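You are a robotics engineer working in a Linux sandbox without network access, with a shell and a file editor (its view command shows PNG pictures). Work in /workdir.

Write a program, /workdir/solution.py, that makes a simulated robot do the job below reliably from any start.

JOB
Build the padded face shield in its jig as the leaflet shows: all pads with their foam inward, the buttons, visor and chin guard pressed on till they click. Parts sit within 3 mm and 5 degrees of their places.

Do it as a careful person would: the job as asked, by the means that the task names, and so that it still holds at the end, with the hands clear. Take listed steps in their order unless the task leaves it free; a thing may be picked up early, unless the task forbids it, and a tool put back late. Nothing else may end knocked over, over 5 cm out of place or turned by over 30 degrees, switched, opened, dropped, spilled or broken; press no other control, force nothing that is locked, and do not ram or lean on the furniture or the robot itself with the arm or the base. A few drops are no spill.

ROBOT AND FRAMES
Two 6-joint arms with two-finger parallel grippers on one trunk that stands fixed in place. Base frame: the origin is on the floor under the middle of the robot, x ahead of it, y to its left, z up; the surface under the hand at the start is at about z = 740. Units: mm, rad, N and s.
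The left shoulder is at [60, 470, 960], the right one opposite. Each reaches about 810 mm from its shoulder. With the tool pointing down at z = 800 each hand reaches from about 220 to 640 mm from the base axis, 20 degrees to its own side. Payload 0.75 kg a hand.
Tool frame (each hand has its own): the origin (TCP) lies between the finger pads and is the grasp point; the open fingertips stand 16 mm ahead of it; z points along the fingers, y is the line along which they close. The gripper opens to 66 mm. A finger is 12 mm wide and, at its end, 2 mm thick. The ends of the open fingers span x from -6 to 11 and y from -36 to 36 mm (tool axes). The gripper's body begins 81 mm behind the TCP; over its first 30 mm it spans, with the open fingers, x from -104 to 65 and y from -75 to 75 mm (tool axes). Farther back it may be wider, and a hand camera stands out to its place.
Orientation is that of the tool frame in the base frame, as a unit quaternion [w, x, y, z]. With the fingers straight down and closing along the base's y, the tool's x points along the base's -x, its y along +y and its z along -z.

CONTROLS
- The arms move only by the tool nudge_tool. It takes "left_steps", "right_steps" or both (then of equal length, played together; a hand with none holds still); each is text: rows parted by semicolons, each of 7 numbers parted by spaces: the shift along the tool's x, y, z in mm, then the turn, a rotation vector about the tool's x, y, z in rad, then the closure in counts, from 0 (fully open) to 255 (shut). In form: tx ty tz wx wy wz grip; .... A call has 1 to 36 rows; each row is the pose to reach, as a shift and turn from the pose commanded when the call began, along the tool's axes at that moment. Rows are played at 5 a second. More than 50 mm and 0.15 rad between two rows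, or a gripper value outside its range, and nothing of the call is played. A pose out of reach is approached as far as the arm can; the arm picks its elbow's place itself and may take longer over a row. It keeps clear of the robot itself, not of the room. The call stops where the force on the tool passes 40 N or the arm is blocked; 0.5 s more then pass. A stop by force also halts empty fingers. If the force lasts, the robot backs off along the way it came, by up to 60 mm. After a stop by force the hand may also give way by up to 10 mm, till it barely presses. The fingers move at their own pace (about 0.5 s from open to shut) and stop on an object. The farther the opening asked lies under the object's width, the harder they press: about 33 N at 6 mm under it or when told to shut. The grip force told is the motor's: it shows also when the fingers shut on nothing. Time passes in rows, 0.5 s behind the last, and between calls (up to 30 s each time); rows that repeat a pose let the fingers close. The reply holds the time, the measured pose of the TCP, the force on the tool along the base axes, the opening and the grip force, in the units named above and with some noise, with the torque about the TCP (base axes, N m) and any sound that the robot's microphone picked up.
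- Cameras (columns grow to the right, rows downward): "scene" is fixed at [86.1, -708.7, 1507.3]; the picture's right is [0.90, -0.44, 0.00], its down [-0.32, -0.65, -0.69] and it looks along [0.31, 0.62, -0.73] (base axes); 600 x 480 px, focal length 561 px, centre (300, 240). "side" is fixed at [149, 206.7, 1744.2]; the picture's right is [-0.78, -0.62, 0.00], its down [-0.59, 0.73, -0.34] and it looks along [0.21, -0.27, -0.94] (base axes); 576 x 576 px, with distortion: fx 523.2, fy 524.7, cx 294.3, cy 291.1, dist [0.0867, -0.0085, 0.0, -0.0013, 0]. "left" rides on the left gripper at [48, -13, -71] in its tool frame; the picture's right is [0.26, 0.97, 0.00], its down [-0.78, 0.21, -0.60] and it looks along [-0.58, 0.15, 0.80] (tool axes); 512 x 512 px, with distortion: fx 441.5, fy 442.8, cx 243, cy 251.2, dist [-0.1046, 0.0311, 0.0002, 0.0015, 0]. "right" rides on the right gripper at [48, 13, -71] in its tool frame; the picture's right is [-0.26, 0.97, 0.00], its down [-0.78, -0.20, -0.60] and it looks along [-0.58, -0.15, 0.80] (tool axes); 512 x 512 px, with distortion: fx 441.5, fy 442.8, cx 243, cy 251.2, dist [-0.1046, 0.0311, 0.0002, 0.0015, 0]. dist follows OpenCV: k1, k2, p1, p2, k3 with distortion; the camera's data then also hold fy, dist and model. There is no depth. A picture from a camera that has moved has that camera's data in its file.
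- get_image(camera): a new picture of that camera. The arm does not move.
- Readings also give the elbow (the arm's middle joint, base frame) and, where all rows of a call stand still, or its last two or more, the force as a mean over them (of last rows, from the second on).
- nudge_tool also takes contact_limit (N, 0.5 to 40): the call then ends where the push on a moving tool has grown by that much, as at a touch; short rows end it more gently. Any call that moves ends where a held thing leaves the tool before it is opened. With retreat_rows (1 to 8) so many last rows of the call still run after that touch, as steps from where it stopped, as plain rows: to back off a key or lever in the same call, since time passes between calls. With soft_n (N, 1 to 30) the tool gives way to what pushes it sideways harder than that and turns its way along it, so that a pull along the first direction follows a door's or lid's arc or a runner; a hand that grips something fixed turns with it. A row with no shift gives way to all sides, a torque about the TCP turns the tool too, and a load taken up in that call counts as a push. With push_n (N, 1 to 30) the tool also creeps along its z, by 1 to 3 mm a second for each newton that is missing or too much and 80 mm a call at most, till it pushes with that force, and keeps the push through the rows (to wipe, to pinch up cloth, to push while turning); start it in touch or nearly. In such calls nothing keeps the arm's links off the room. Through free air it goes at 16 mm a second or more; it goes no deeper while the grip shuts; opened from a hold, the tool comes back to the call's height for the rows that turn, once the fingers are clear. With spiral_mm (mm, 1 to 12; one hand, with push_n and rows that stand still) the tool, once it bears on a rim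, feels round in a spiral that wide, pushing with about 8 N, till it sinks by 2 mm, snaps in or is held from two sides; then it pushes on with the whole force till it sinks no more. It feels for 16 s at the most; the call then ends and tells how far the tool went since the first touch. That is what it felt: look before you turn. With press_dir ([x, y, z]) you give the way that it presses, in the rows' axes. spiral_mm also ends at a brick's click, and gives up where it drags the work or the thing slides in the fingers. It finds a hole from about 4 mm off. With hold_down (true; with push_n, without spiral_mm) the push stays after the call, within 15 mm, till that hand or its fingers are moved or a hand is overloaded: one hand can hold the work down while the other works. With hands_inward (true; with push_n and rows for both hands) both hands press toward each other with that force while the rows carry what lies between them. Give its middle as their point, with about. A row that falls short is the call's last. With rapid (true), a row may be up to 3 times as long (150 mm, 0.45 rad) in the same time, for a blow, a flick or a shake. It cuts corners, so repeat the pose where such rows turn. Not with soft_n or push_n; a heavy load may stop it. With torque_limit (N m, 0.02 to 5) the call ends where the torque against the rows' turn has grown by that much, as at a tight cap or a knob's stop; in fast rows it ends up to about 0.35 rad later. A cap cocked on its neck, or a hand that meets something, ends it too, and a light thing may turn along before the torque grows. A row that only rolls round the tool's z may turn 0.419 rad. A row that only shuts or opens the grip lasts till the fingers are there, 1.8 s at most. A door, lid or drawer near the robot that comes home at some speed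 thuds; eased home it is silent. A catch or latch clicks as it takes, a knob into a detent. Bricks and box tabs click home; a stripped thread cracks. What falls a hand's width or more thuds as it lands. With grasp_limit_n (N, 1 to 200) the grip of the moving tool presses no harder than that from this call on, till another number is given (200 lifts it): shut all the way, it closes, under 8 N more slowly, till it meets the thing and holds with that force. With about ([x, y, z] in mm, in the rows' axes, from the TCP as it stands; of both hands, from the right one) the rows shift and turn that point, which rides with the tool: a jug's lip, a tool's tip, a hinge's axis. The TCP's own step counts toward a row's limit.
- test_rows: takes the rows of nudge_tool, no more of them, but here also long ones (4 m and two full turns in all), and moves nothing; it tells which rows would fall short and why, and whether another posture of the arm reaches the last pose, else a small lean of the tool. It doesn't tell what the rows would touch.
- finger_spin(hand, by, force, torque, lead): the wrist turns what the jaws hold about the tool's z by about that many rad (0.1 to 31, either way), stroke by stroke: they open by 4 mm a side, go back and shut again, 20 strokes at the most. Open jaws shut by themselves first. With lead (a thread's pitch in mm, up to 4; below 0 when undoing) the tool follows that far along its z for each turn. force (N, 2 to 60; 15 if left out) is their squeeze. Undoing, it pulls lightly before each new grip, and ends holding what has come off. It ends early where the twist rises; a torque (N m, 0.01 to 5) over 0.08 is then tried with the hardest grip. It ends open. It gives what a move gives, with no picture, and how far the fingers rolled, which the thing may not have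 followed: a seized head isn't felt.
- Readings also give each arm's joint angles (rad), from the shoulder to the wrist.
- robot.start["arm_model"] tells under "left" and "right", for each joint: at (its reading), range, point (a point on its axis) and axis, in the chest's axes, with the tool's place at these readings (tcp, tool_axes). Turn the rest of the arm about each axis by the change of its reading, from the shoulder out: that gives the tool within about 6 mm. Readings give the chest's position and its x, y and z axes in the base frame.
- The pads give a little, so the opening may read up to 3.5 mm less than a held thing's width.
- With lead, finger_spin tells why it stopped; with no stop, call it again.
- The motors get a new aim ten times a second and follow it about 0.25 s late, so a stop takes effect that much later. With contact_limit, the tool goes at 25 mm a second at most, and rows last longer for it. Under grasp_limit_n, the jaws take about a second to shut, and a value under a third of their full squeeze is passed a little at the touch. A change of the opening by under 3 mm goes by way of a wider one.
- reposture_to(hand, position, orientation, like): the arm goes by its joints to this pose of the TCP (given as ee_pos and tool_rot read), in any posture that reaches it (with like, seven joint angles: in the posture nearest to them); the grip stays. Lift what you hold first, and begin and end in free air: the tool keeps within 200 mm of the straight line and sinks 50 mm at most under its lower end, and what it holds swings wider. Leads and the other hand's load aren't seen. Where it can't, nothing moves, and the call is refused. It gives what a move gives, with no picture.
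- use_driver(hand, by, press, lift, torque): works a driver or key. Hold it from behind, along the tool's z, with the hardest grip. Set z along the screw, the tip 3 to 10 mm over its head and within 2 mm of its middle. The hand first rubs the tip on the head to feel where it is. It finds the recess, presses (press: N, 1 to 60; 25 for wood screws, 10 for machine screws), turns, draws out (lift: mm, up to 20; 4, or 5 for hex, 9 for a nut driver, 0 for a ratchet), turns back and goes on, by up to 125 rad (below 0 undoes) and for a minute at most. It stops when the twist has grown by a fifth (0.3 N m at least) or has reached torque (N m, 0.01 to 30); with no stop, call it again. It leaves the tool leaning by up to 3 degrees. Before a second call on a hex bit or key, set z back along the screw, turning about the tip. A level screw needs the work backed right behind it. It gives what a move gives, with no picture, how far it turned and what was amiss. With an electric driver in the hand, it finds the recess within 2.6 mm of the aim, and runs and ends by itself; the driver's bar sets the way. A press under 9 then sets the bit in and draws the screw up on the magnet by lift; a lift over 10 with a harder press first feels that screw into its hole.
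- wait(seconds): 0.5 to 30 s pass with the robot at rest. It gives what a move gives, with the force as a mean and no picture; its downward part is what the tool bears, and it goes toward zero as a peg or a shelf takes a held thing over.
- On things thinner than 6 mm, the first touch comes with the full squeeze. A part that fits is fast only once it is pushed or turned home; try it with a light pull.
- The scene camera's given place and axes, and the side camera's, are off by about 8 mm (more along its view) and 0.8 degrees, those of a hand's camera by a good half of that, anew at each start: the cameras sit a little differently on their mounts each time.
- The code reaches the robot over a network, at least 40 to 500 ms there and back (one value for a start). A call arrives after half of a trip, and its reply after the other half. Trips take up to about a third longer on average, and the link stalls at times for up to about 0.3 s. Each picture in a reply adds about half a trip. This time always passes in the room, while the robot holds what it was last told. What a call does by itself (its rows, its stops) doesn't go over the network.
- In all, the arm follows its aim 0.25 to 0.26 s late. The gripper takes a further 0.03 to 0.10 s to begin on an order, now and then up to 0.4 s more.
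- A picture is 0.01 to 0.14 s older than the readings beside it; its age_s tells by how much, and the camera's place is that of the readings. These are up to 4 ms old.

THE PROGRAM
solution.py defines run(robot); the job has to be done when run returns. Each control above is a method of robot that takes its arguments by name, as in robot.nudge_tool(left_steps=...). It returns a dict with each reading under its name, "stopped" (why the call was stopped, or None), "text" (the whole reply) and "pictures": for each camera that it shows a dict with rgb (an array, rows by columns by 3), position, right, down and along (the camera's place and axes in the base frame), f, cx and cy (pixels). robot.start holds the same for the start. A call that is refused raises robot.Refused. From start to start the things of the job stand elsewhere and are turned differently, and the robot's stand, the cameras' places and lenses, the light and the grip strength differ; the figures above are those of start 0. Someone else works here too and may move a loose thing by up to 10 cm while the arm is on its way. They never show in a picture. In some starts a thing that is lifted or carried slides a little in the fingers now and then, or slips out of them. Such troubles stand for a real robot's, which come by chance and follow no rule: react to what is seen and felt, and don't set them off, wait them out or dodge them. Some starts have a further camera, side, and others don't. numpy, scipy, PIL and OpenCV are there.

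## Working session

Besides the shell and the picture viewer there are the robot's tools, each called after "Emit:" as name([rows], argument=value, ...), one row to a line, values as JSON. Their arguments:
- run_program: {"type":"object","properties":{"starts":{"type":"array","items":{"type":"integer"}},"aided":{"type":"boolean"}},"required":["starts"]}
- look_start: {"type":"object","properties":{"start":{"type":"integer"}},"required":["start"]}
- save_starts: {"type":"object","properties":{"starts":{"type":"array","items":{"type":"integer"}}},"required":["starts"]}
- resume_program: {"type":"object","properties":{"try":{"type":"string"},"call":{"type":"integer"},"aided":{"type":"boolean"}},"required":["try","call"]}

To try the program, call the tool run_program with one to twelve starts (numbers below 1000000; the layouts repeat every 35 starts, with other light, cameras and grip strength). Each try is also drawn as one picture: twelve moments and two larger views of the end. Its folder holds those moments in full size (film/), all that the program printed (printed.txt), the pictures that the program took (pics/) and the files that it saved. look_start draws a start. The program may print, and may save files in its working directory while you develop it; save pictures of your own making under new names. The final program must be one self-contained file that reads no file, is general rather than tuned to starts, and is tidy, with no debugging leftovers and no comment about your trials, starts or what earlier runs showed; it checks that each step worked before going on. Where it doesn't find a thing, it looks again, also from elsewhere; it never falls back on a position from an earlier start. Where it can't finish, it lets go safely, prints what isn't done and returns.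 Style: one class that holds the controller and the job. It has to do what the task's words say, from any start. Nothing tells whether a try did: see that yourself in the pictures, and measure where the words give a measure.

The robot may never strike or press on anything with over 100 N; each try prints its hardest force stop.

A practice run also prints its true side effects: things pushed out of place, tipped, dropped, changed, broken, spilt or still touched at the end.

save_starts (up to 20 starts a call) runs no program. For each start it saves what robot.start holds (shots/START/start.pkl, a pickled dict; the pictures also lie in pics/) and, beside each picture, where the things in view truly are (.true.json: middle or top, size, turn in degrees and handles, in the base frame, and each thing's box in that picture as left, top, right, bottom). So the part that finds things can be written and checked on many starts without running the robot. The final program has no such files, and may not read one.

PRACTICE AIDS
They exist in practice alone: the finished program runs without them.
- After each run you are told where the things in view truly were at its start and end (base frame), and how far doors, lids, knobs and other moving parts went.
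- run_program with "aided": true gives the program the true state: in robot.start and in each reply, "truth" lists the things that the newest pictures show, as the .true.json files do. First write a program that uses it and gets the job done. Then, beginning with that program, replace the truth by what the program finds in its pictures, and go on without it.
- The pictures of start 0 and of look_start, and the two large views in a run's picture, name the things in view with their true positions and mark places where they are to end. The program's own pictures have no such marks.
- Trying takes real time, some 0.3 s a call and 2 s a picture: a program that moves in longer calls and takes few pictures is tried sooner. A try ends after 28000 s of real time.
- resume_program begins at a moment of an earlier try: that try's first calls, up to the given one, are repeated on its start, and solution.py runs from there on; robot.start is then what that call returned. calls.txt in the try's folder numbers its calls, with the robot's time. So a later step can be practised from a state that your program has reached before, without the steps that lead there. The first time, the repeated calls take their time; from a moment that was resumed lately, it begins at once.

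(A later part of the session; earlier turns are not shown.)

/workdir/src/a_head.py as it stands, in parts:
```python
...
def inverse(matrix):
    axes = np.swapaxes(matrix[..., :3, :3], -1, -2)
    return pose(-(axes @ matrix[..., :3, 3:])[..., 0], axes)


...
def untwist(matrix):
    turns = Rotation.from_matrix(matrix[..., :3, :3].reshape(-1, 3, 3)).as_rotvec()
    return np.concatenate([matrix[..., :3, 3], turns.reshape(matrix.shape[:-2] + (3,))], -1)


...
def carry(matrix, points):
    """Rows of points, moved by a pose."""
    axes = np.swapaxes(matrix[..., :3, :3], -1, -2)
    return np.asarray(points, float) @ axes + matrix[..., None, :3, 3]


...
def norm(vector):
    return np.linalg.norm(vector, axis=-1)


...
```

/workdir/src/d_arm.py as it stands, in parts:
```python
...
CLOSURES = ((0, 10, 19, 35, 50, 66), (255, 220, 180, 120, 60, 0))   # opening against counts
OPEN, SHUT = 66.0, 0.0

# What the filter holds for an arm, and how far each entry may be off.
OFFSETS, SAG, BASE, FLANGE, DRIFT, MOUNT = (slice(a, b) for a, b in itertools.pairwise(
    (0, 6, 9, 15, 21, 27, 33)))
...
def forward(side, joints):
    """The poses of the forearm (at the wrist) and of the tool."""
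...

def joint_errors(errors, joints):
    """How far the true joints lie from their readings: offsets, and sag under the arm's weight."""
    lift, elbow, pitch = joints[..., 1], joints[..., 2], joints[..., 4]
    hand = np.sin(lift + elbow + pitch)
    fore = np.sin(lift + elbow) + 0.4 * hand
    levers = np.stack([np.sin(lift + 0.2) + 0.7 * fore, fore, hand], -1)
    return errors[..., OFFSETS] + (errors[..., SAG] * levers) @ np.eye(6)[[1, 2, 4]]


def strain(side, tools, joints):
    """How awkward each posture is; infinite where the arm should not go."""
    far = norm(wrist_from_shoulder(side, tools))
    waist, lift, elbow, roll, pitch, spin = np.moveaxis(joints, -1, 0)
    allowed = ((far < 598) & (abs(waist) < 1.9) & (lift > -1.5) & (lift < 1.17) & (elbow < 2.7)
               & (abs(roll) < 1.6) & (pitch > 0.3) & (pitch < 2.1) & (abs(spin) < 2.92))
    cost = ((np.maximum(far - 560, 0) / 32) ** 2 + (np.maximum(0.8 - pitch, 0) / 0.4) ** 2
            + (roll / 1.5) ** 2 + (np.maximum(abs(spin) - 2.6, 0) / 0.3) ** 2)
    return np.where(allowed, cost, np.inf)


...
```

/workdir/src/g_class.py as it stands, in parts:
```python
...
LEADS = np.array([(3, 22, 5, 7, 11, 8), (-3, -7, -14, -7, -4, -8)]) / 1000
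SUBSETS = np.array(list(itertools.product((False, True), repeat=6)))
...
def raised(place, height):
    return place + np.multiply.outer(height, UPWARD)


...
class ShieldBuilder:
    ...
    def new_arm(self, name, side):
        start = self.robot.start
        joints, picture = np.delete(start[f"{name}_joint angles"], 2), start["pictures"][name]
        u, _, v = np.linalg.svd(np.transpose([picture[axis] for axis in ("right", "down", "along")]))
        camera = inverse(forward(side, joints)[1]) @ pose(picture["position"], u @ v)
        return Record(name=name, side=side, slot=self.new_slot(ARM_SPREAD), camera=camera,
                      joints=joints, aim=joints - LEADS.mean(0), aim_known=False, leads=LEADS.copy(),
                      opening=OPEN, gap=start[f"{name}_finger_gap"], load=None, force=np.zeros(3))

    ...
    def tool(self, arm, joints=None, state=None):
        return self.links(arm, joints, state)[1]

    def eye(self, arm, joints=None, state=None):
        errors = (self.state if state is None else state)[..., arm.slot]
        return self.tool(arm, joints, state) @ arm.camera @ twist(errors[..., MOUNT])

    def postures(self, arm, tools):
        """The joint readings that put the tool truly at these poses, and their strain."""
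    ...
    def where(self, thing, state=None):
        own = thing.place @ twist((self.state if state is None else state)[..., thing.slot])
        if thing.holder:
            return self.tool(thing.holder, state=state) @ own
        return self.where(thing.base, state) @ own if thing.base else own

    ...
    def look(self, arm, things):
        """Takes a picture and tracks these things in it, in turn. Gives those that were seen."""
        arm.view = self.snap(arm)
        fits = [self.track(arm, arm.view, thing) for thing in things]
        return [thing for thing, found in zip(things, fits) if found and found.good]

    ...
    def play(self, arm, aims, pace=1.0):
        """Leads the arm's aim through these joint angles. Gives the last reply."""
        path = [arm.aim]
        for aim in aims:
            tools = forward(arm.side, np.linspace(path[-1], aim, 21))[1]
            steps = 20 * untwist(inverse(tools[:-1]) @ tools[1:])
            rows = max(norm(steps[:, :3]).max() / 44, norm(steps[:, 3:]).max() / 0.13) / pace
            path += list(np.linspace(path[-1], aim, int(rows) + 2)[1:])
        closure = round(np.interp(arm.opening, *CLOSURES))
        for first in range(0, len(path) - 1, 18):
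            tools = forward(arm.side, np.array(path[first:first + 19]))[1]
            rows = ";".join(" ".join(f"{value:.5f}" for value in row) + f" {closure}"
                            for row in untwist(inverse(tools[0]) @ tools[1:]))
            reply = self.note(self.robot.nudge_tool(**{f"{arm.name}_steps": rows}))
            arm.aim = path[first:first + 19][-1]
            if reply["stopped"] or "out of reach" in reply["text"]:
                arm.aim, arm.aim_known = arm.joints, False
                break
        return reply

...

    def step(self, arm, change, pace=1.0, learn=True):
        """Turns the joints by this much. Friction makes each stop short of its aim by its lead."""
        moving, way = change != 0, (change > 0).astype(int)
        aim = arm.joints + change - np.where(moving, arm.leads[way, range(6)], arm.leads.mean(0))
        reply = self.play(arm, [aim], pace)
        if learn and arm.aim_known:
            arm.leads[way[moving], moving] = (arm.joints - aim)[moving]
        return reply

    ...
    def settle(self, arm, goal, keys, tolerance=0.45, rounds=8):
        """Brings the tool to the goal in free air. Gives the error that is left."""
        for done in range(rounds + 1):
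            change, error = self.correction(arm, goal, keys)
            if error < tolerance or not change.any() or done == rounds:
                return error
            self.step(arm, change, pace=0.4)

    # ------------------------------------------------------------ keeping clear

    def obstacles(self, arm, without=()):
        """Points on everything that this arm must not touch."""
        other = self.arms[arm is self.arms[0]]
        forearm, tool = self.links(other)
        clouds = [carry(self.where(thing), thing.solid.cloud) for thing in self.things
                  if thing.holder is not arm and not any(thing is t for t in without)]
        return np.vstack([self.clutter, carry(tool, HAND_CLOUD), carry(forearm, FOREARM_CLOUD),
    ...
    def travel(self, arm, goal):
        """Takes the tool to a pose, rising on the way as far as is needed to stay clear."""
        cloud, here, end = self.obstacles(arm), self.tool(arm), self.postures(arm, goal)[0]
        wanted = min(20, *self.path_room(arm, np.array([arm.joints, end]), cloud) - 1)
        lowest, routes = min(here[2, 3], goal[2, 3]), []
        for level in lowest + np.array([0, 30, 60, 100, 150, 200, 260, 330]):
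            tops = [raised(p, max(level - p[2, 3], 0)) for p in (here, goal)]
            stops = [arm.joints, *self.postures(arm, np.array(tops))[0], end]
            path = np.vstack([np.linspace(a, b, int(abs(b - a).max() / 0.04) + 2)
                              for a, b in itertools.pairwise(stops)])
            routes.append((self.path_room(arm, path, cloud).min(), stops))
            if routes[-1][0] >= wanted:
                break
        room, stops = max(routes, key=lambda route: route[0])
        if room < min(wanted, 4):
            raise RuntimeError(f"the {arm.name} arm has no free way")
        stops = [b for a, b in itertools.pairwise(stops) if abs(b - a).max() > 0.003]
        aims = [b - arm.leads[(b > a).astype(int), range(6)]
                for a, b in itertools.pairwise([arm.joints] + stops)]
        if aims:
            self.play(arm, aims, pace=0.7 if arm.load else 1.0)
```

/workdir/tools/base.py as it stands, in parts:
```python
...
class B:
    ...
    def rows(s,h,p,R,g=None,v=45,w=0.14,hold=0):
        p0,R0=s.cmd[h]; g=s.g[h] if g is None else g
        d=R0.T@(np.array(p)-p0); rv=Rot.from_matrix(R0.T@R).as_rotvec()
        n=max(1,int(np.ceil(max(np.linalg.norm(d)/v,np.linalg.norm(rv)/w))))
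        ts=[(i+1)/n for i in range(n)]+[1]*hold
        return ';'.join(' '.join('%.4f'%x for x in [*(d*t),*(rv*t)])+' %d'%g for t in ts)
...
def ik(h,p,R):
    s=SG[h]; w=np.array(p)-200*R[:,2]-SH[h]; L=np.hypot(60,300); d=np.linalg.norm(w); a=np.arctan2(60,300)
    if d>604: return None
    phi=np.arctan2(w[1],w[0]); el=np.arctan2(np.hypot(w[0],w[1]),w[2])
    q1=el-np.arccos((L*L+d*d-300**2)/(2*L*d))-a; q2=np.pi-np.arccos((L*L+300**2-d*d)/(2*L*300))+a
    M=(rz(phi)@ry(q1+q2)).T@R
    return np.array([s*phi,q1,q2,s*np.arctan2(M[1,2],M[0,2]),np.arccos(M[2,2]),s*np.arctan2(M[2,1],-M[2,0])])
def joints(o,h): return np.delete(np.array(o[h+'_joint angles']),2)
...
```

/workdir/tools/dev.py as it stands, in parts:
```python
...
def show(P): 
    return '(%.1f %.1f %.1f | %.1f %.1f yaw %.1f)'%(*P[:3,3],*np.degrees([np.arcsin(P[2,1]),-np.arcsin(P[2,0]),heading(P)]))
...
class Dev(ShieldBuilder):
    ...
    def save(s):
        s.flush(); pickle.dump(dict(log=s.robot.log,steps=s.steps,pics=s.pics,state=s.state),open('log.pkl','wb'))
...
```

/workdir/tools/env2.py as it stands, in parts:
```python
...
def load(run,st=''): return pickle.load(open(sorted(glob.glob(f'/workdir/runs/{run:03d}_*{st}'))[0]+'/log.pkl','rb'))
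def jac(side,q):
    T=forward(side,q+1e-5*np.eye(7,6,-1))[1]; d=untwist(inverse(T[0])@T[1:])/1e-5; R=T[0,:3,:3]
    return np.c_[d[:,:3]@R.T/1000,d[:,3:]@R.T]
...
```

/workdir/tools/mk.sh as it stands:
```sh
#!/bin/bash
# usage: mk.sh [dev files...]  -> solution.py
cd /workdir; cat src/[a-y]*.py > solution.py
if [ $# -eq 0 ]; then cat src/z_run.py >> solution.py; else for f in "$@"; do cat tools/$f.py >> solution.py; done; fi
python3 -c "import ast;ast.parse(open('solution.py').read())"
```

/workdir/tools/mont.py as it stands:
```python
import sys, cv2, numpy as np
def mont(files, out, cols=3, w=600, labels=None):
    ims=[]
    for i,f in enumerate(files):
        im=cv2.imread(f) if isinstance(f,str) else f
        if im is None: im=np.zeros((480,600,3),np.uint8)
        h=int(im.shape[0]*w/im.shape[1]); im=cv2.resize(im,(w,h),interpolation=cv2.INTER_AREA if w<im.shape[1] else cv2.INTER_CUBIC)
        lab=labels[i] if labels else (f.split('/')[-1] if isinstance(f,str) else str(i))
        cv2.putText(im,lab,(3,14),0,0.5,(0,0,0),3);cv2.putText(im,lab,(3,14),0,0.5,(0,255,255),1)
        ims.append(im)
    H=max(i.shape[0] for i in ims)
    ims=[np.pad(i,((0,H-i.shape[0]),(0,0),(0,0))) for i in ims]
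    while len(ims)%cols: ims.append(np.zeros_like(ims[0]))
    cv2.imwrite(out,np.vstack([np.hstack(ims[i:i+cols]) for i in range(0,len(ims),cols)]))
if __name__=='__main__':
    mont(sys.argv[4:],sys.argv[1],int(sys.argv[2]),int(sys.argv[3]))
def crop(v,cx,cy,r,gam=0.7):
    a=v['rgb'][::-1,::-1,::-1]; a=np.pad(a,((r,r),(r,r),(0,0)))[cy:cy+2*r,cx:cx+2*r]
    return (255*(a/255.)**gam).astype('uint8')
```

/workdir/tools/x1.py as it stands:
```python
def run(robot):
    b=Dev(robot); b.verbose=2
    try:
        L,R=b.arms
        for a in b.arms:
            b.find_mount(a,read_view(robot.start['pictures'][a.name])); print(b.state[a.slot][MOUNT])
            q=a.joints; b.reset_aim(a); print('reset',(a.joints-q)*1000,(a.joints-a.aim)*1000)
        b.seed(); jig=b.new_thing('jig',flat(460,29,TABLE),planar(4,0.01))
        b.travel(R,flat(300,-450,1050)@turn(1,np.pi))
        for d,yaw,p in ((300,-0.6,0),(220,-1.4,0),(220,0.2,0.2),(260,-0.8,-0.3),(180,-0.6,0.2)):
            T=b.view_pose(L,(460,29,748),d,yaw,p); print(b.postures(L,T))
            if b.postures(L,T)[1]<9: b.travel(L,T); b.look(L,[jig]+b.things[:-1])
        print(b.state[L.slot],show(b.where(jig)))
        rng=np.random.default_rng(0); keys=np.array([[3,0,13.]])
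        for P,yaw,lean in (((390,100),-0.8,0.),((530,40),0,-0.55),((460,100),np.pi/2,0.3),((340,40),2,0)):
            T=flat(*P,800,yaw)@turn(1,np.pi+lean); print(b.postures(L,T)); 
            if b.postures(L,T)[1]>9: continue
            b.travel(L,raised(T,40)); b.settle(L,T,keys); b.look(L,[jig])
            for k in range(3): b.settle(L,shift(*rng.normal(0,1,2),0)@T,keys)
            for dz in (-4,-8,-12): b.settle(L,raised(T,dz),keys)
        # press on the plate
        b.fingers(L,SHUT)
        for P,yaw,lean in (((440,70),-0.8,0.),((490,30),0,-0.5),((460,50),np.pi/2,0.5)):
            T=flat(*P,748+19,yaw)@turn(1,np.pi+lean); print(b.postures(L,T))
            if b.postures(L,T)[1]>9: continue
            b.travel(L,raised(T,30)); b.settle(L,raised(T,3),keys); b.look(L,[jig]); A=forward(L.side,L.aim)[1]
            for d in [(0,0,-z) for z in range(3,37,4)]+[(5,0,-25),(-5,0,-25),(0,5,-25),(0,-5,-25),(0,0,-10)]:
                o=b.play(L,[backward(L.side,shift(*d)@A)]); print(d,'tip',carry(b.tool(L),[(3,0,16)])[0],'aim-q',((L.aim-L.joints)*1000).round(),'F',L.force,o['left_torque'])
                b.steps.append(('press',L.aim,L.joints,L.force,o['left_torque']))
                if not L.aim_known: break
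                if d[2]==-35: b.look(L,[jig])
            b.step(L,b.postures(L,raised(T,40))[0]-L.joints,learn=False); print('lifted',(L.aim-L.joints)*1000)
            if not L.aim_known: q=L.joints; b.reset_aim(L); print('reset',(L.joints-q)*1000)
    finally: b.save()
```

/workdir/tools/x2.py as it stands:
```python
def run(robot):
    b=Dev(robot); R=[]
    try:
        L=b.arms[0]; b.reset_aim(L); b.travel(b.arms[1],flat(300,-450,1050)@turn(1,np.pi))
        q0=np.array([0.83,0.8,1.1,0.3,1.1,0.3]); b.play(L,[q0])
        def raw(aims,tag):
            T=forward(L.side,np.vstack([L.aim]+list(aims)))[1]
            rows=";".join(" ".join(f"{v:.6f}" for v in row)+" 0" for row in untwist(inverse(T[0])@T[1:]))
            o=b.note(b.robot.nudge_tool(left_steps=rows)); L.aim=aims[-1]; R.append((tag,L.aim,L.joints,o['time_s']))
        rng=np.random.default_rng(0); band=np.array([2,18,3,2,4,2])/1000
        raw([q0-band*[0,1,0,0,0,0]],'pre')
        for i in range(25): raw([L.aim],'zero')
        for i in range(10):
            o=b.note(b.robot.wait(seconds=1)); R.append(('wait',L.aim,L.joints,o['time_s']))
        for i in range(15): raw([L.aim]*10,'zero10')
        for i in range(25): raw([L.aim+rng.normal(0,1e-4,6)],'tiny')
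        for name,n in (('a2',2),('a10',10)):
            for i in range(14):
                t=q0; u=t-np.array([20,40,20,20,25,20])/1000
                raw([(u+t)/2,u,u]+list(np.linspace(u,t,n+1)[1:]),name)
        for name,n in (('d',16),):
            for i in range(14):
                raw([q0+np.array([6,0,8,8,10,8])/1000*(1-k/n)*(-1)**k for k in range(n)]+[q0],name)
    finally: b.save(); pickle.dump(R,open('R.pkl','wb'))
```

```bash
cd /workdir; cat > /tmp/a.py <<'E'
exec(open('/workdir/tools/env2.py').read())
R=pickle.load(open(glob.glob('runs/011_*/R.pkl')[0],'rb'))
for tag in ('zero','wait','zero10','tiny','a2','a10','d'):
    A=np.array([r[1] for r in R if r[0]==tag]);Q=np.array([r[2] for r in R if r[0]==tag]); E=(Q-A)*1000
    P=forward(-1,Q)[1][:,:3,3]-forward(-1,A)[1][:,:3,3]
    print(tag,E.mean(0),E.std(0),'pos',P.mean(0),P.std(0))
    if tag in('zero','wait','tiny'): print(E.round().T)
E
python3 /tmp/a.py
```

```text
zero [ 3.   24.72  3.56 -5.    2.76  7.  ] [0.   0.96 2.   0.   1.03 0.  ] pos [ -3.89   2.88 -15.57] [0.36 0.42 1.11]
[[ 3.  3.  3.  3.  3.  3.  3.  3.  3.  3.  3.  3.  3.  3.  3.  3.  3.  3.  3.  3.  3.  3.  3.  3.  3.]
 [26. 26. 26. 26. 26. 26. 26. 26. 26. 24. 24. 24. 24. 24. 24. 24. 24. 24. 24. 24. 24. 24. 24. 24. 24.]
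 [ 7.  7.  7.  7.  5.  5.  5.  5.  5.  3.  3.  3.  3.  3.  3.  3.  3.  3.  3.  1.  1.  1.  1.  1.  1.]
 [-5. -5. -5. -5. -5. -5. -5. -5. -5. -5. -5. -5. -5. -5. -5. -5. -5. -5. -5. -5. -5. -5. -5. -5. -5.]
 [ 1.  1.  1.  1.  1.  3.  3.  3.  3.  3.  3.  3.  3.  3.  3.  3.  3.  3.  3.  3.  3.  3.  3.  5.  5.]
 [ 7.  7.  7.  7.  7.  7.  7.  7.  7.  7.  7.  7.  7.  7.  7.  7.  7.  7.  7.  7.  7.  7.  7.  7.  7.]]
wait [ 3.  23.7  1.  -4.4  5.   7. ] [0.   0.46 0.   0.92 0.   0.  ] pos [ -3.71   2.44 -14.21] [0.07 0.16 0.31]
[[ 3.  3.  3.  3.  3.  3.  3.  3.  3.  3.]
 [24. 24. 24. 24. 24. 24. 24. 23. 23. 23.]
 [ 1.  1.  1.  1.  1.  1.  1.  1.  1.  1.]
 [-5. -5. -5. -5. -5. -5. -5. -3. -3. -3.]
 [ 5.  5.  5.  5.  5.  5.  5.  5.  5.  5.]
 [ 7.  7.  7.  7.  7.  7.  7.  7.  7.  7.]]
zero10 [ 3. 23.  1. -3.  5.  7.] [0. 0. 0. 0. 0. 0.] pos [ -3.81   2.2  -13.74] [0. 0. 0.]
tiny [ 2.01 22.56  0.12 -2.64  5.99  6.42] [0.99 0.27 0.44 0.3  0.98 0.39] pos [ -3.35   2.39 -13.22] [0.44 0.31 0.22]
[[ 3.  3.  3.  3.  3.  3.  3.  3.  3.  3.  3.  3.  3.  1.  1.  1.  1.  1.  1.  1.  1.  1.  1.  1.  1.]
 [23. 23. 23. 23. 23. 23. 23. 23. 23. 23. 23. 23. 23. 22. 22. 22. 22. 22. 22. 22. 22. 22. 22. 22. 22.]
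 [ 1.  1.  0.  0.  0.  0.  0.  0.  0.  0. -0. -0. -0. -0. -0. -0. -0. -0. -0. -0.  1.  1.  1.  1.  1.]
 [-3. -3. -3. -3. -3. -3. -3. -3. -3. -3. -3. -3. -3. -3. -3. -3. -2. -2. -2. -2. -2. -2. -2. -2. -2.]
 [ 5.  5.  5.  5.  5.  5.  5.  5.  5.  7.  7.  7.  7.  7.  8.  7.  7.  5.  6.  5.  5.  6.  5.  5.  5.]
 [ 7.  7.  7.  7.  7.  7.  7.  7.  6.  7.  7.  7.  6.  7.  6.  6.  6.  6.  6.  6.  6.  6.  6.  6.  6.]]
a2 [ 0.    6.29  2.79 -5.07 -4.64 -0.57] [1.46 2.37 5.31 1.94 3.2  3.11] pos [ 0.22  1.23 -4.6 ] [0.87 0.79 0.99]
a10 [-2.71  6.57  6.07 -2.93 -4.64 -1.14] [1.16 1.64 3.83 1.79 2.32 2.87] pos [ 0.54  2.63 -5.69] [0.7  0.54 0.7 ]
d [ 0.   17.14  7.   -2.14  0.5   1.36] [1.   1.6  2.95 1.36 3.56 2.19] pos [ -2.69   3.46 -12.06] [0.49 0.53 1.34]
```

```bash
cd /workdir; python3 - <<'E'
s=open('/workdir/tools/x2.py').read()
a=s.index("        for i in range(25): raw([L.aim],'zero')"); e=s.index("    finally")
s=s[:a]+'''        for j,sts in ((0,(0.3,0.7,1.5,3,8)),(5,(1,3,10,30)),(4,(1,2.5))):
            for st in sts:
                for i in range(16): raw([L.aim+np.eye(6)[j]*st/1000*(1 if i<8 or st<2 else -1)],'j%d_%g'%(j,st))
'''+s[e:]
open('/workdir/tools/x2.py','w').write(s)
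E
tools/mk.sh dev x2
```

```text
(no output)
```

Emit:
run_program(starts=[2], aided=true)

```text
start 2: the program ran to its end; ended at 166 s after 180 calls; force stops 0; side effects: none; picture: runs/012_start2/film.png
truly, at the start (base frame, mm): shield frame middle [361.0, 318.0, 753.0], turned -173.0 degrees; back strap middle [602.0, 263.0, 747.0], turned -157.0 degrees; wide pad middle [393.0, -267.0, 749.0], turned 103.0 degrees; wide pad middle [546.0, -312.0, 749.0], turned -154.0 degrees; wide pad middle [434.0, -364.0, 749.0], turned 175.0 degrees; wide pad middle [320.0, -200.0, 749.0], turned 105.0 degrees; temple pad middle [416.0, -134.0, 749.0], turned -134.0 degrees; temple pad middle [352.0, -360.0, 749.0], turned 53.0 degrees; strap button middle [250.0, -16.0, 746.0], turned 155.0 degrees; strap button middle [466.0, -140.0, 746.0], turned 55.0 degrees; shield visor middle [668.0, -247.0, 820.0], turned -83.0 degrees; chin guard middle [630.0, -50.0, 747.0], turned -117.0 degrees; clip packet middle [410.0, -530.0, 751.0], turned -95.0 degrees; ear saver bundle middle [320.0, -580.0, 750.0], turned -86.0 degrees; pad packet middle [510.0, -590.0, 751.0], turned -95.0 degrees
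truly, at the end (base frame, mm): shield frame middle [361.0, 318.0, 753.0], turned -173.0 degrees; back strap middle [602.0, 263.0, 747.0], turned -157.0 degrees; wide pad middle [393.0, -267.0, 749.0], turned 103.0 degrees; wide pad middle [546.0, -312.0, 749.0], turned -154.0 degrees; wide pad middle [434.0, -364.0, 749.0], turned 175.0 degrees; wide pad middle [320.0, -200.0, 749.0], turned 105.0 degrees; temple pad middle [416.0, -134.0, 749.0], turned -134.0 degrees; temple pad middle [352.0, -360.0, 749.0], turned 53.0 degrees; strap button middle [250.0, -16.0, 746.0], turned 155.0 degrees; strap button middle [466.0, -140.0, 746.0], turned 55.0 degrees; shield visor middle [668.0, -247.0, 820.0], turned -83.0 degrees; chin guard middle [630.0, -50.0, 747.0], turned -117.0 degrees; ear saver bundle middle [320.0, -580.0, 750.0], turned -86.0 degrees; clip packet middle [410.0, -530.0, 751.0], turned -95.0 degrees; elastic roll middle [410.0, -630.0, 750.0], turned -90.0 degrees; pad packet middle [510.0, -590.0, 751.0], turned -95.0 degrees
```

```bash
cd /workdir; cat > /tmp/a.py <<'E'
exec(open('/workdir/tools/env2.py').read())
R=pickle.load(open(glob.glob('runs/012_*/R.pkl')[0],'rb'))
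for tag in dict.fromkeys(r[0] for r in R):
    if tag=='pre': continue
    A=np.array([r[1] for r in R if r[0]==tag]);Q=np.array([r[2] for r in R if r[0]==tag]); E=(Q-A)*1000
    P=forward(-1,Q)[1][:,:3,3]-forward(-1,A)[1][:,:3,3]
    print(tag,'diff rms',np.diff(E,axis=0).std(0),'pos',np.diff(P,axis=0).std(0), np.diff([r[3] for r in R if r[0]==tag]).mean())
    if tag in('j0_0.7','j0_1.5','j5_3'): print(E.round().T)
E
python3 /tmp/a.py
```

```text
j0_0.3 diff rms [0.   0.5  0.5  0.25 0.73 0.  ] pos [0.16 0.15 0.31] 0.9066666666666667
j0_0.7 diff rms [1.25 0.54 0.68 1.48 0.68 1.95] pos [0.59 0.42 0.39] 0.9
[[-1. -2. -3. -4. -0. -1. -2. -0. -1. -2. -2. -3. -4. -5. -2. -3.]
 [26. 26. 24. 24. 24. 24. 24. 24. 24. 24. 24. 23. 23. 23. 23. 23.]
 [ 3.  5.  5.  5.  5.  5.  5.  7.  7.  7.  7.  7.  7.  7.  7.  7.]
 [-3. -3. -3. -3. -5. -5. -5. -5. -5.  0.  0. -2. -2. -2. -2. -2.]
 [ 5.  3.  3.  3.  3.  3.  3.  3.  3.  1.  1.  1.  1.  1.  1.  1.]
 [ 4.  4.  4.  4.  4.  4.  4.  4.  4. -3. -3. -3. -3. -3.  0.  0.]]
j0_1.5 diff rms [1.2  0.5  0.68 0.54 0.87 1.15] pos [0.6  0.39 0.32] 0.9
[[-2. -4. -2. -4. -1. -3. -4. -5. -4. -4. -3. -5. -5. -5. -4. -4.]
 [23. 23. 23. 23. 23. 23. 23. 23. 23. 23. 23. 23. 23. 23. 21. 21.]
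 [ 7.  5.  5.  5.  5.  5.  5.  5.  5.  5.  5.  3.  3.  3.  3.  3.]
 [-2. -2. -2. -2. -3. -3. -3. -3. -3. -3. -3. -3. -3. -3. -5. -5.]
 [ 5.  5.  5.  5.  5.  5.  8.  8.  8.  8.  8.  8.  8.  8.  8. 10.]
 [ 2.  2.  2.  2.  4.  4.  2.  2.  2.  4.  4.  2.  2.  2.  4.  4.]]
j0_3 diff rms [1.5  0.   0.96 1.22 0.81 1.44] pos [0.79 0.44 0.28] 0.9333333333333338
j0_8 diff rms [3.5  0.5  2.45 2.13 2.54 2.96] pos [1.55 1.11 0.75] 0.8933333333333338
j5_1 diff rms [1.   0.5  1.24 0.93 1.02 1.75] pos [0.52 0.25 0.24] 0.9
j5_3 diff rms [0.   0.   1.5  1.   1.59 3.29] pos [0.27 0.29 0.45] 0.9133333333333336
[[ -3.  -3.  -3.  -3.  -3.  -3.  -3.  -3.  -3.  -3.  -3.  -3.  -3.  -3.  -3.  -3.]
 [ 17.  17.  17.  17.  17.  17.  17.  17.  17.  17.  17.  17.  17.  17.  17.  17.]
 [ 14.  14.  14.  14.  14.  14.  14.  14.  14.  14.   8.   8.   8.   8.   8.   8.]
 [ -3.  -3.  -2.  -2.  -2.  -3.  -3.   0.  -2.  -2.  -2.  -2.  -2.  -2.  -2.  -2.]
 [  0.   0.  -2.   1.   3.   3.   3.   3.   1.   1.   5.   7.   7.   7.   7.   7.]
 [ -7. -10. -13.  -7. -10.  -6.  -7. -10.  -5.  -2.   1.  -2.   1.   4.   2.   5.]]
j5_10 diff rms [0.25 0.   1.83 1.26 2.85 4.63] pos [0.2  0.36 0.52] 0.9066666666666673
j5_30 diff rms [0.   0.25 1.35 1.47 1.15 5.54] pos [0.33 0.36 0.45] 0.9066666666666673
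j4_1 diff rms [0.   0.   1.76 0.   3.82 0.88] pos [0.32 0.26 0.48] 0.9
j4_2.5 diff rms [0.   0.   1.58 1.09 4.54 1.11] pos [0.54 0.51 0.42] 0.8866666666666674
```

```bash
cd /workdir; cat > /tmp/a.py <<'E'
exec(open('/workdir/tools/env2.py').read())
D=load(9)
for s in D['steps']:
    if s[0]=='press':
        aim,q,F,M=s[1:]; print(((aim-q)*1000).round(),F,(-jac(-1,q)@np.r_[F,M]),(-jac(-1,q)@np.r_[0,0,10,0,0,0]),carry(forward(-1,q)[1],[(3,0,16)])[0])
for s in D['steps']:
    if s[0]!='press' and abs(s[2]).max()>0.03: print(s[4],np.sign(s[2]),((s[4]-s[3])*1000).round())
import base
for run in (6,8):
  for f in sorted(glob.glob(f'runs/{run:03d}_*/log.pkl')):
    L=pickle.load(open(f,'rb')); rows={'left':[],'right':[]}; prev={}
    for o in L:
        if 'cmd' in o:
            for h in rows:
                a=base.ik(h,*o['cmd'][h]); q=base.joints(o,h)
                if a is not None and h in prev and abs(a-prev[h]).max()>0.02: rows[h].append(np.r_[q,a-prev[h],q-a])
                if a is not None: prev[h]=a
    for h,r in rows.items():
        r=np.array(r)
        if len(r)<15: continue
        q=r[:,:6]; hand=np.sin(q[:,1]+q[:,2]+q[:,4]); fore=np.sin(q[:,1]+q[:,2])+.4*hand; lev={1:np.sin(q[:,1]+.2)+.7*fore,2:fore,4:hand}
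        for j in range(6):
            m=abs(r[:,6+j])>0.03; s=np.sign(r[m,6+j]); l=lev.get(j,hand)[m]
            if m.sum()<8: continue
            A=np.c_[s*0+1,-s,l,-s*abs(l)] if j in lev else np.c_[s*0+1,-s]
            c=np.linalg.lstsq(A,r[m,12+j]*1000,rcond=None)[0]; print(f[5:15],h,j,m.sum(),c,(A@c-r[m,12+j]*1000).std().round(1))
E
python3 /tmp/a.py
```

```text
[  0. -43.  11.   3. -14.   1.] [ 12.2 -11.6  -3.8] [0.46 0.74 3.95 0.16 3.04 0.  ] [ 0.    5.52  2.74 -0.03 -0.02  0.  ] [438.11  72.13 755.39]
[  0. -36.   6.   3.  -8.   0.] [ 11.  -11.7  -2.9] [-0.08  1.12  3.98  0.09  2.89  0.02] [ 0.    5.53  2.75 -0.03 -0.01  0.  ] [438.75  71.5  753.98]
[  0. -29.   5.   3.  -9.   0.] [ 6.5 -6.5 -1.5] [0.09 0.62 2.22 0.14 1.54 0.04] [-0.    5.54  2.76 -0.03  0.    0.  ] [439.34  70.9  753.41]
[  0. -23.   6.   3. -10.   0.] [ 5.5 -6.9  1.1] [-0.46  1.97  2.79 -0.05  1.44  0.03] [-0.    5.55  2.77 -0.03  0.02  0.  ] [440.39  69.82 753.4 ]
[  0. -16.   7.   3. -13.  -0.] [-1.5  1.2  2.4] [-0.19  0.64 -0.27  0.04 -0.7   0.05] [-0.    5.56  2.78 -0.03  0.03  0.  ] [441.15  69.04 753.39]
[  0. -12.   8.   3. -12.  -0.] [-1.   0.4  4.4] [-0.27  1.91  0.57 -0.01 -0.53  0.02] [ 0.    5.57  2.79 -0.03  0.04  0.  ] [442.07  68.1  751.74]
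[  0.  -9.   8.   3. -16.  -0.] [-0.4  0.5  9.3] [-0.02  4.6   1.93  0.09 -0.55  0.04] [ 0.    5.57  2.78 -0.03  0.04  0.  ] [441.71  68.48 749.25]
[  0.  -2.   8.   3. -21.  -1.] [-5.7  5.7 14.2] [-0.15  5.87  0.9   0.05 -2.02  0.03] [ 0.    5.57  2.78 -0.03  0.04  0.  ] [441.87  68.03 749.25]
[  0.   5.   9.   3. -29.  -1.] [-10.    9.7  19.4] [-0.34  7.55  0.39 -0.05 -3.26  0.02] [-0.    5.57  2.79 -0.03  0.04  0.  ] [442.1   67.79 749.53]
[ -6.  -9.   1.   3. -19.  -1.] [-15.9  16.3  12.1] [-0.19  2.25 -3.95  0.02 -4.61  0.03] [ 0.    5.58  2.78 -0.03  0.02  0.  ] [442.07  67.8  749.76]
[  7. -20.  26.   2. -10.  10.] [ 13.4 -11.5   4.9] [0.95 5.82 6.7  0.22 3.22 0.04] [-0.    5.58  2.8  -0.03  0.06  0.  ] [442.76  67.16 750.13]
[ -6. -20.  23.   3.  -7.  -3.] [  9.1 -11.6   5.2] [-0.78  5.44  5.88 -0.22  2.66 -0.  ] [-0.    5.58  2.8  -0.03  0.06  0.  ] [442.42  67.52 749.58]
[ 6. -5. -7.  2. -8.  8.] [-13.2  14.    9. ] [ 0.01  1.43 -3.48  0.01 -3.67  0.04] [-0.    5.58  2.79 -0.03  0.03  0.  ] [442.54  67.33 749.5 ]
[  0. -45.  17.   2.  -4.   2.] [ 14.1 -14.3  -4.4] [0.2  1.97 5.7  0.05 4.52 0.01] [-0.    5.55  2.76 -0.03  0.01  0.  ] [440.41  69.51 748.96]
[  0. -26.   5.  -8. -10.   4.] [-1.   0.1  1.1] [-0.26  0.26 -0.13 -0.07 -0.36 -0.01] [-0.    6.12  3.29  0.67  0.35  0.  ] [496.92  30.06 757.7 ]
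[  0. -19.   5.  -8. -10.   6.] [-0.1  0.7  1.9] [ 0.44  0.78  0.17  0.03 -0.37 -0.07] [0.   6.13 3.3  0.67 0.36 0.  ] [497.62  28.97 758.07]
[  0. -14.   5.  -9. -11.   5.] [-4.4  4.3  4.6] [ 0.11  1.37 -0.63 -0.14 -1.25 -0.07] [0.   6.14 3.3  0.67 0.36 0.  ] [497.88  28.56 756.55]
[  0. -16.   4.  -9. -12.   6.] [-6.2  6.9  5.1] [ 0.43  1.03 -1.47 -0.17 -1.85 -0.06] [-0.    6.13  3.29  0.67  0.35  0.  ] [497.51  29.21 751.4 ]
[ -1. -10.   6.  -8. -18.   9.] [-12.3  14.5  11.1] [ 1.    2.79 -2.51 -0.11 -3.45 -0.02] [0.   6.13 3.29 0.67 0.35 0.  ] [497.76  28.84 751.11]
[ -1.  -6.  10.  -8. -22.  13.] [-13.3  15.6  14. ] [ 0.96  4.43 -1.84  0.05 -3.45 -0.  ] [0.   6.15 3.3  0.68 0.36 0.  ] [498.9   27.85 751.21]
[ -3.   0.  11.  -6. -28.  18.] [-16.4  15.8  18.3] [-0.24  6.48 -1.23 -0.08 -3.75 -0.01] [-0.    6.15  3.3   0.68  0.35  0.  ] [498.83  27.1  751.  ]
[ -3.   6.  11.  -5. -31.  22.] [-16.5  16.3  21.8] [-0.02  8.28 -0.48  0.16 -3.97  0.06] [-0.    6.16  3.31  0.69  0.36  0.  ] [499.71  26.56 750.83]
[ -5.  13.  11.  -3. -32.  23.] [-18.5  20.4  24.4] [ 0.76  9.2  -0.78  0.35 -4.56  0.08] [0.   6.17 3.32 0.69 0.36 0.  ] [499.83  25.08 751.06]
[ -8.  -0.   5.  -0. -17.   8.] [-15.3  17.6  12.9] [ 0.69  3.63 -2.58  0.01 -3.55  0.1 ] [-0.    6.19  3.33  0.68  0.38  0.  ] [501.85  24.51 751.56]
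[  4. -14.  27.   2.  -7.   9.] [ 10.4 -11.8   6.2] [-0.34  6.62  6.61  1.    2.77 -0.06] [0.   6.18 3.33 0.68 0.38 0.  ] [500.93  24.57 751.24]
[ -7. -14.  27.   5.  -7.  -1.] [  9.5 -13.3   5.4] [-1.41  6.26  6.56  0.87  2.94 -0.02] [0.   6.18 3.34 0.68 0.39 0.  ] [501.67  25.03 751.25]
[  2.   2.  -1.   3. -12.   5.] [-14.4  16.5  13.3] [ 0.61  4.1  -2.07  0.13 -3.34  0.13] [-0.    6.19  3.33  0.69  0.37  0.  ] [501.63  24.36 751.82]
[ -3. -35.  24.   3.  -7.  -4.] [ 11.3 -16.   -1.1] [-1.8   2.85  5.32  0.53  3.35  0.01] [-0.    6.17  3.31  0.68  0.36  0.  ] [499.71  25.68 752.12]
[  0. -25.  -2.   2. -10.  -2.] [-1.1  1.7 -0.1] [-0.01 -0.65 -0.91  0.31 -0.58  0.11] [-0.    5.76  3.1  -0.67  0.22  0.  ] [459.86  37.24 760.03]
[  0. -17.  -2.   2.  -7.  -4.] [-2.9  1.9  3.4] [-0.63  1.04 -0.39 -0.16 -0.93 -0.02] [-0.    5.78  3.12 -0.67  0.23  0.  ] [461.57  36.23 760.63]
[  0.  -9.  -3.  10. -10.  -8.] [-6.1  4.5  5.3] [-0.95  1.38 -1.18 -0.   -1.57  0.03] [ 0.    5.78  3.12 -0.67  0.24  0.  ] [462.29  36.46 760.48]
[  0. -10.  -1.  12. -10.  -8.] [-7.5  5.8  5. ] [-1.09  0.79 -1.96  0.24 -1.92  0.11] [ 0.    5.78  3.11 -0.66  0.23  0.  ] [462.56  36.53 756.23]
[  0.  -7.  -2.  12. -10.  -8.] [-6.3  5.6  6.5] [-0.65  1.86 -1.13  0.15 -1.63  0.1 ] [ 0.    5.78  3.11 -0.66  0.23  0.  ] [462.63  36.36 753.8 ]
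[  2.  -1.  -3.  13. -16. -12.] [-12.1  11.1  11.9] [-0.86  3.41 -2.2   0.23 -2.85  0.08] [ 0.    5.78  3.1  -0.66  0.22  0.  ] [463.05  36.94 752.93]
[  2.   4.  -0.  12. -20. -13.] [-15.7  15.4  18. ] [-0.6   5.91 -2.13  0.19 -3.51  0.06] [ 0.    5.8   3.11 -0.67  0.22  0.  ] [463.87  35.54 753.  ]
[  4.  11.   1.  10. -25. -15.] [-18.3  18.3  22.9] [-0.5   8.07 -1.84  0.1  -3.97  0.05] [ 0.    5.81  3.12 -0.68  0.22  0.  ] [465.03  35.12 753.3 ]
[  4.  17.  -0.   8. -30. -13.] [-13.8  16.5  26.2] [ 0.55 10.62  0.51 -0.25 -3.27  0.  ] [ 0.    5.81  3.12 -0.68  0.21  0.  ] [464.7   34.51 752.68]
[ -2.   1.  -3.   3. -13.  -5.] [-15.9  14.   13.7] [-0.9   4.04 -2.7   0.09 -3.09 -0.07] [ 0.    5.83  3.13 -0.68  0.23  0.  ] [467.2   33.56 753.17]
[  8. -12.  19.   3.  -6.  -8.] [ 9.9 -7.2  5.9] [ 1.07  5.65  5.86 -0.83  2.06  0.09] [ 0.    5.82  3.14 -0.66  0.24  0.  ] [466.86  34.31 752.73]
[ -6.  -8.  14.   3.   5. -12.] [ 4.7 -6.1  4.6] [-0.36  4.46  4.32 -0.75  1.62  0.08] [ 0.    5.83  3.15 -0.66  0.25  0.  ] [467.4   34.   753.45]
[ 10.   3.  -5.   6. -10.  -3.] [-14.3  14.2  14.2] [-0.15  4.53 -2.19  0.12 -2.78 -0.07] [ 0.    5.84  3.14 -0.67  0.25  0.  ] [467.72  33.74 753.31]
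[  0. -36.  18.   2.   3.  -4.] [11.3 -8.7 -4.4] [ 1.44  0.57  3.82 -0.42  2.8  -0.  ] [ 0.    5.83  3.13 -0.66  0.24  0.  ] [466.17  33.72 753.32]
[ 0.83  0.71  1.41  0.04  1.04 -0.01] [ 0.  1.  1.  1. -1. -1.] [ 0.  7. -1. -2. -0.  3.]
[ 0.86  0.99  0.92 -0.5   0.94  1.1 ] [ 0.  1.  0. -1. -1.  1.] [  0.   6.   4.   9.   0. -10.]
[ 0.86  0.99  0.93 -0.51  0.92  1.12] [ 0. -1.  1. -1. -1.  1.] [ 0. 42.  0.  3.  9.  1.]
[0.65 0.73 1.36 0.35 0.89 2.02] [ 0.  1.  1.  1. -1. -1.] [ 2.  5.  5. -1. -1.  3.]
[ 0.81  0.95  1.01  0.02  1.21 -0.01] [ 0.  1.  0. -1. -1.  1.] [ 0. 15.  2.  3. 10. -4.]
[ 0.8   0.89  0.99  0.02  1.27 -0.01] [-1. -1. -1.  1.  1. -1.] [ 2. 52. -9. -3.  6.  1.]
[ 0.92  0.98  1.04 -0.5   0.86  1.19] [ 0.  1.  0. -1. -1.  1.] [ 0. 13.  2. 10.  2. -7.]
[ 0.91  0.92  1.03 -0.46  0.94  1.14] [-1. -1.  1.  1.  1. -1.] [  2.  50. -15.   4.   2.  -5.]
[0.67 0.85 1.31 0.63 0.74 1.81] [ 0.  1.  0.  1. -1. -1.] [  2.  13.   2. -11.   5.   9.]
[0.67 0.78 1.31 0.58 0.81 1.88] [ 1. -1.  1. -1.  1.  1.] [ -6.  49. -11.   2.  -3.  -3.]
006_start2 left 0 31 [0.69 1.04] 2.4
006_start2 left 1 53 [-8.48  8.71 14.13  3.89] 2.8
006_start2 left 2 54 [ 3.92  9.6  -7.3  -3.33] 4.6
006_start2 left 3 35 [7.95 3.09] 4.6
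006_start2 left 4 53 [0.65 5.67 4.92 2.32] 4.5
006_start2 left 5 45 [-3.2   3.67] 4.2
006_start2 right 0 20 [-0.8   1.41] 2.2
006_start2 right 1 38 [-15.08   9.34  20.71   4.81] 3.5
006_start2 right 2 38 [-0.94  1.12 -8.09  6.83] 6.9
006_start2 right 3 18 [-4.44  2.48] 3.9
006_start2 right 4 38 [5.23 5.38 1.24 2.11] 5.5
006_start2 right 5 26 [2.3 3.1] 4.2
008_start0 right 1 14 [6.3  1.17 2.36 9.29] 3.8
008_start0 right 2 17 [-88.95  66.42  92.91 -60.18] 5.7
008_start0 right 4 14 [  2.35   2.93  10.01 225.29] 3.1
008_start0 right 5 12 [-7.18  4.37] 3.4
008_start1 right 2 13 [ 409.86 -522.62 -419.42  540.29] 5.9
008_start1 right 4 12 [   1.88    2.77 -213.48  266.18] 6.0
008_start1 right 5 11 [-3.04  2.78] 2.4
```

```bash
cd /workdir; python3 - <<'E'
import re
s=open('/workdir/src/d_arm.py').read()
a=s.index("def joint_errors"); e=s.index("def strain")
s=s[:a]+'''def levers(joints):
    """How hard the arm's own weight turns each joint."""
    lift, elbow, pitch = joints[..., 1], joints[..., 2], joints[..., 4]
    hand = np.sin(lift + elbow + pitch)
    fore = np.sin(lift + elbow) + 0.4 * hand
    return np.stack([np.sin(lift + 0.2) + 0.7 * fore, fore, hand], -1) @ np.eye(6)[[1, 2, 4]]


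def joint_errors(errors, joints):
    """How far the true joints lie from their readings: offsets, and sag under the arm's weight."""
    return errors[..., OFFSETS] + errors[..., SAG] @ np.eye(6)[[1, 2, 4]] * levers(joints)


def droop(joints):
    """How far each joint would rest from its aim if it had no friction."""
    return (np.array([0, -8, 0, 0, 2, 0]) + levers(joints) * (0, 22, -3, 0, 4, 0)) / 1000


def stiction(joints):
    """How far short of that friction lets each joint stop."""
    return (np.array([1.5, 8, 3, 2, 3, 2]) + abs(levers(joints)) * (0, 6.5, 0, 0, 0, 0)) / 1000


'''+s[e:]
s=s.replace('''OPEN, SHUT = 66.0, 0.0
''','''OPEN, SHUT = 66.0, 0.0
STIFFNESS = np.array([200, 330, 300, 30, 45, 15]) * 1000.0          # N mm per rad
''')
open('/workdir/src/d_arm.py','w').write(s)
s=open('/workdir/src/g_class.py').read()
s=re.sub(r"LEADS = .*\n","",s)
s=s.replace("joints=joints, aim=joints - LEADS.mean(0), aim_known=False, leads=LEADS.copy(),","joints=joints, aim=joints - droop(joints), aim_known=False, slack=np.zeros(6),")
s=s.replace('''            arm.aim = path[first:first + 19][-1]
''','''            for aim in path[first + 1:first + 19]:
                arm.slack = np.clip(arm.slack + aim - arm.aim, -stiction(aim), stiction(aim))
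                arm.aim = aim
''')
a=s.index("    def step(self"); e=s.index("    # ------------------------------------------------------------ keeping clear")
s=s[:a]+'''    def step(self, arm, change, pace=0.4):
        """Turns the joints by this much, after taking up the slack that friction leaves in each."""
        slack = np.where(change != 0, np.sign(change) * stiction(arm.aim) - arm.slack, 0)
        return self.play(arm, [arm.aim + change + slack], pace)

    def correction(self, arm, goal, keys):
        """The turns of the joints that bring the keys (points of the tool) nearest to the goal.

        A joint that is moved lands a little off, the more so if it has to turn back, so only those
        are moved that are worth it. Gives the turns, and the size of the error that there is now.
        """
        joints = self.postures(arm, goal)[0]
        tools = self.tool(arm, np.vstack([joints + 1e-4 * np.eye(6), arm.joints]))
        errors = (carry(tools, keys) - carry(goal, keys)) * (1, 1, 0.25) / np.sqrt(len(keys))
        errors = np.c_[errors.reshape(7, -1), 20 * untwist(inverse(goal) @ tools)[:, 3:]]
        slopes, off = errors[:6].T / 1e-4, arm.joints - joints
        changes = -(np.linalg.pinv(slopes * SUBSETS[:, None], 1e-6) @ (slopes @ off)) * SUBSETS
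        slack = np.sign(changes) * stiction(arm.aim) - arm.slack
        scatter = SUBSETS * (0.0008 + 0.15 * abs(slack)) * norm(slopes.T)
        costs = (norm((off + changes) @ slopes.T) ** 2 + norm(scatter) ** 2
                 + (10 * norm(changes + off * SUBSETS)) ** 2)
        return changes[np.argmin(costs)], norm(errors[6])

    def settle(self, arm, goal, keys, tolerance=0.45, rounds=8):
        """Brings the tool to the goal in free air. Gives the error that is left."""
        for done in range(rounds + 1):
            change, error = self.correction(arm, goal, keys)
            if error < tolerance or not change.any() or done == rounds:
                return error
            self.step(arm, change * (0.7 if error < 1.5 else 0.9 if error < 4 else 1))

'''+s[e:]
s=s.replace('''        aims = [b - arm.leads[(b > a).astype(int), range(6)]
''','''        aims = [b - droop(b) + np.clip(b - a, -stiction(b), stiction(b))
''')
open('/workdir/src/g_class.py','w').write(s)
s=open('/workdir/tools/x1.py').read()
s=s[:s.index("        # press on")]+"    finally: b.save()\n"
s=s.replace("for dz in (-4,-8,-12): b.settle(L,raised(T,dz),keys)","for dz in (-2,-4,-6,-8,-10): b.settle(L,raised(T,dz),keys,rounds=1)").replace("b.verbose=2","b.verbose=1").replace("b.look(L,[jig])\n","\n").replace("b.travel(L,raised(T,40)); ","b.travel(L,raised(T,40)); print('arrive',show(inverse(raised(T,40))@b.tool(L)))  ;")
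open('/workdir/tools/x1.py','w').write(s)
E
tools/mk.sh dev x1
```

```text
(no output)
```

Emit:
run_program(starts=[2], aided=true)

```text
start 2: the program ran to its end; ended at 106 s after 104 calls; force stops 0; side effects: none; picture: runs/013_start2/film.png
truly, at the start (base frame, mm): shield frame middle [361.0, 318.0, 753.0], turned -173.0 degrees; back strap middle [602.0, 263.0, 747.0], turned -157.0 degrees; wide pad middle [393.0, -267.0, 749.0], turned 103.0 degrees; wide pad middle [546.0, -312.0, 749.0], turned -154.0 degrees; wide pad middle [434.0, -364.0, 749.0], turned 175.0 degrees; wide pad middle [320.0, -200.0, 749.0], turned 105.0 degrees; temple pad middle [416.0, -134.0, 749.0], turned -134.0 degrees; temple pad middle [352.0, -360.0, 749.0], turned 53.0 degrees; strap button middle [250.0, -16.0, 746.0], turned 155.0 degrees; strap button middle [466.0, -140.0, 746.0], turned 55.0 degrees; shield visor middle [668.0, -247.0, 820.0], turned -83.0 degrees; chin guard middle [630.0, -50.0, 747.0], turned -117.0 degrees; clip packet middle [410.0, -530.0, 751.0], turned -95.0 degrees; ear saver bundle middle [320.0, -580.0, 750.0], turned -86.0 degrees; pad packet middle [510.0, -590.0, 751.0], turned -95.0 degrees
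truly, at the end (base frame, mm): shield frame middle [361.0, 318.0, 753.0], turned -173.0 degrees; back strap middle [602.0, 263.0, 747.0], turned -157.0 degrees; wide pad middle [393.0, -267.0, 749.0], turned 103.0 degrees; wide pad middle [546.0, -312.0, 749.0], turned -154.0 degrees; wide pad middle [434.0, -364.0, 749.0], turned 175.0 degrees; wide pad middle [320.0, -200.0, 749.0], turned 105.0 degrees; temple pad middle [416.0, -134.0, 749.0], turned -134.0 degrees; temple pad middle [352.0, -360.0, 749.0], turned 53.0 degrees; strap button middle [250.0, -16.0, 746.0], turned 155.0 degrees; strap button middle [466.0, -140.0, 746.0], turned 55.0 degrees; shield visor middle [668.0, -247.0, 820.0], turned -83.0 degrees; chin guard middle [630.0, -50.0, 747.0], turned -117.0 degrees; ear saver bundle middle [320.0, -580.0, 750.0], turned -86.0 degrees; clip packet middle [410.0, -530.0, 751.0], turned -95.0 degrees; leaflet middle [805.0, 133.0, 873.0], turned -88.0 degrees; elastic roll middle [410.0, -630.0, 750.0], turned -90.0 degrees
  0.65,  0.13]), array(0.17))
 pic o003_l #9 (343.4 110.5 848.5 | -0.0 16.9 yaw 134.0) gap 66.1
     jig ok  share 0.96 n 304 surprise 0.4 [-0.15 -0.88 -0.51] [-0.07  0.07 -0.12]
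     wide pad ok  share 1.00 n 138 surprise 0.4 [ 0.04 -0.48 -0.26] [ 0.02 -0.    0.85]
     button ok  share 1.00 n 66 surprise 0.0 [ 0.   -0.04  0.04] [-0.01  0.01  0.02]
     visor ok  share 0.68 n 164 surprise 3.0 [-0.7  -0.15 -0.3 ] [-0.01  0.02 -0.23]
     chin guard ok  share 0.93 n 194 surprise 11.7 [-0.49  0.12 -0.54] [-0.13  0.11 -0.06]
(array([0.85, 1.14, 0.44, 0.07, 1.77, 0.25]), array(inf))
[ 0.    0.    0.01 -0.01 -0.02  0.01 -0.01  0.   -0.   -0.27 -1.79 -0.22  0.   -0.    0.    0.32 -0.42 -0.2  -0.   -0.   -0.    0.17 -0.09 -0.1  -0.   -0.   -0.    2.   -5.79 -1.01 -0.   -0.   -0.  ] (462.5 30.0 740.0 | 0.0 -0.0 yaw 0.0)
(array([0.83, 0.7 , 1.4 , 0.03, 1.06, 0.02]), array(0.))
arrive (3.0 2.8 5.1 | -0.0 0.7 yaw -0.2)
   settle 8 calls, left 2.06 [-1.23  1.51 -0.35]
   settle 4 calls, left 0.59 [-0.32 -0.01 -0.43]
   settle 7 calls, left 0.55 [ 0.26 -0.07 -0.13]
   settle 6 calls, left 0.73 [ 0.02  0.3  -1.08]
   settle 1 calls, left 1.06 [-0.52  0.66  0.92]
   settle 1 calls, left 1.27 [-0.52  0.66  2.92]
   settle 1 calls, left 1.50 [ 1.04 -0.96  1.48]
   settle 1 calls, left 0.72 [ 0.55 -0.31 -1.17]
   settle 1 calls, left 0.75 [ 0.63  0.18 -1.15]
(array([ 0.86,  0.98,  0.94, -0.51,  0.91,  1.11]), array(0.13))
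arrive (3.8 2.0 3.6 | -0.3 0.7 yaw 0.2)
   settle 8 calls, left 0.57 [-0.09  0.46 -0.83]
   settle 8 calls, left 0.59 [ 0.52 -0.01 -0.12]
   settle 3 calls, left 0.40 [ 0.17 -0.17 -0.51]
   settle 8 calls, left 0.62 [ 0.45 -0.15  0.52]
   settle 1 calls, left 1.01 [ 0.08 -0.68  2.66]
   settle 1 calls, left 0.96 [-0.03 -0.32  3.36]
   settle 1 calls, left 2.01 [-1.73 -0.74  2.03]
   settle 1 calls, left 1.91 [ 0.66 -1.68  2.48]
   settle 1 calls, left 0.44 [-0.31  0.09 -1.07]
(array([0.65, 0.74, 1.35, 0.33, 0.89, 2.03]), array(0.05))
arrive (-1.6 -0.1 0.1 | 0.1 -0.0 yaw 0.5)
   settle 8 calls, left 0.42 [ 0.07 -0.06  0.47]
   settle 2 calls, left 0.73 [ 0.44 -0.07 -0.45]
   settle 8 calls, left 0.85 [ 0.58  0.22 -0.35]
   settle 7 calls, left 0.98 [-0.31  0.35 -1.28]
   settle 1 calls, left 1.40 [-0.56 -1.07  0.59]
   settle 1 calls, left 0.98 [0.45 0.05 2.25]
   settle 1 calls, left 1.48 [0.27 0.92 3.46]
   settle 1 calls, left 0.86 [0.65 0.31 0.98]
   settle 1 calls, left 0.81 [ 0.61 -0.4   0.93]
(array([0.99, 0.74, 1.31, 0.02, 1.09, 2.98]), array(inf))
```

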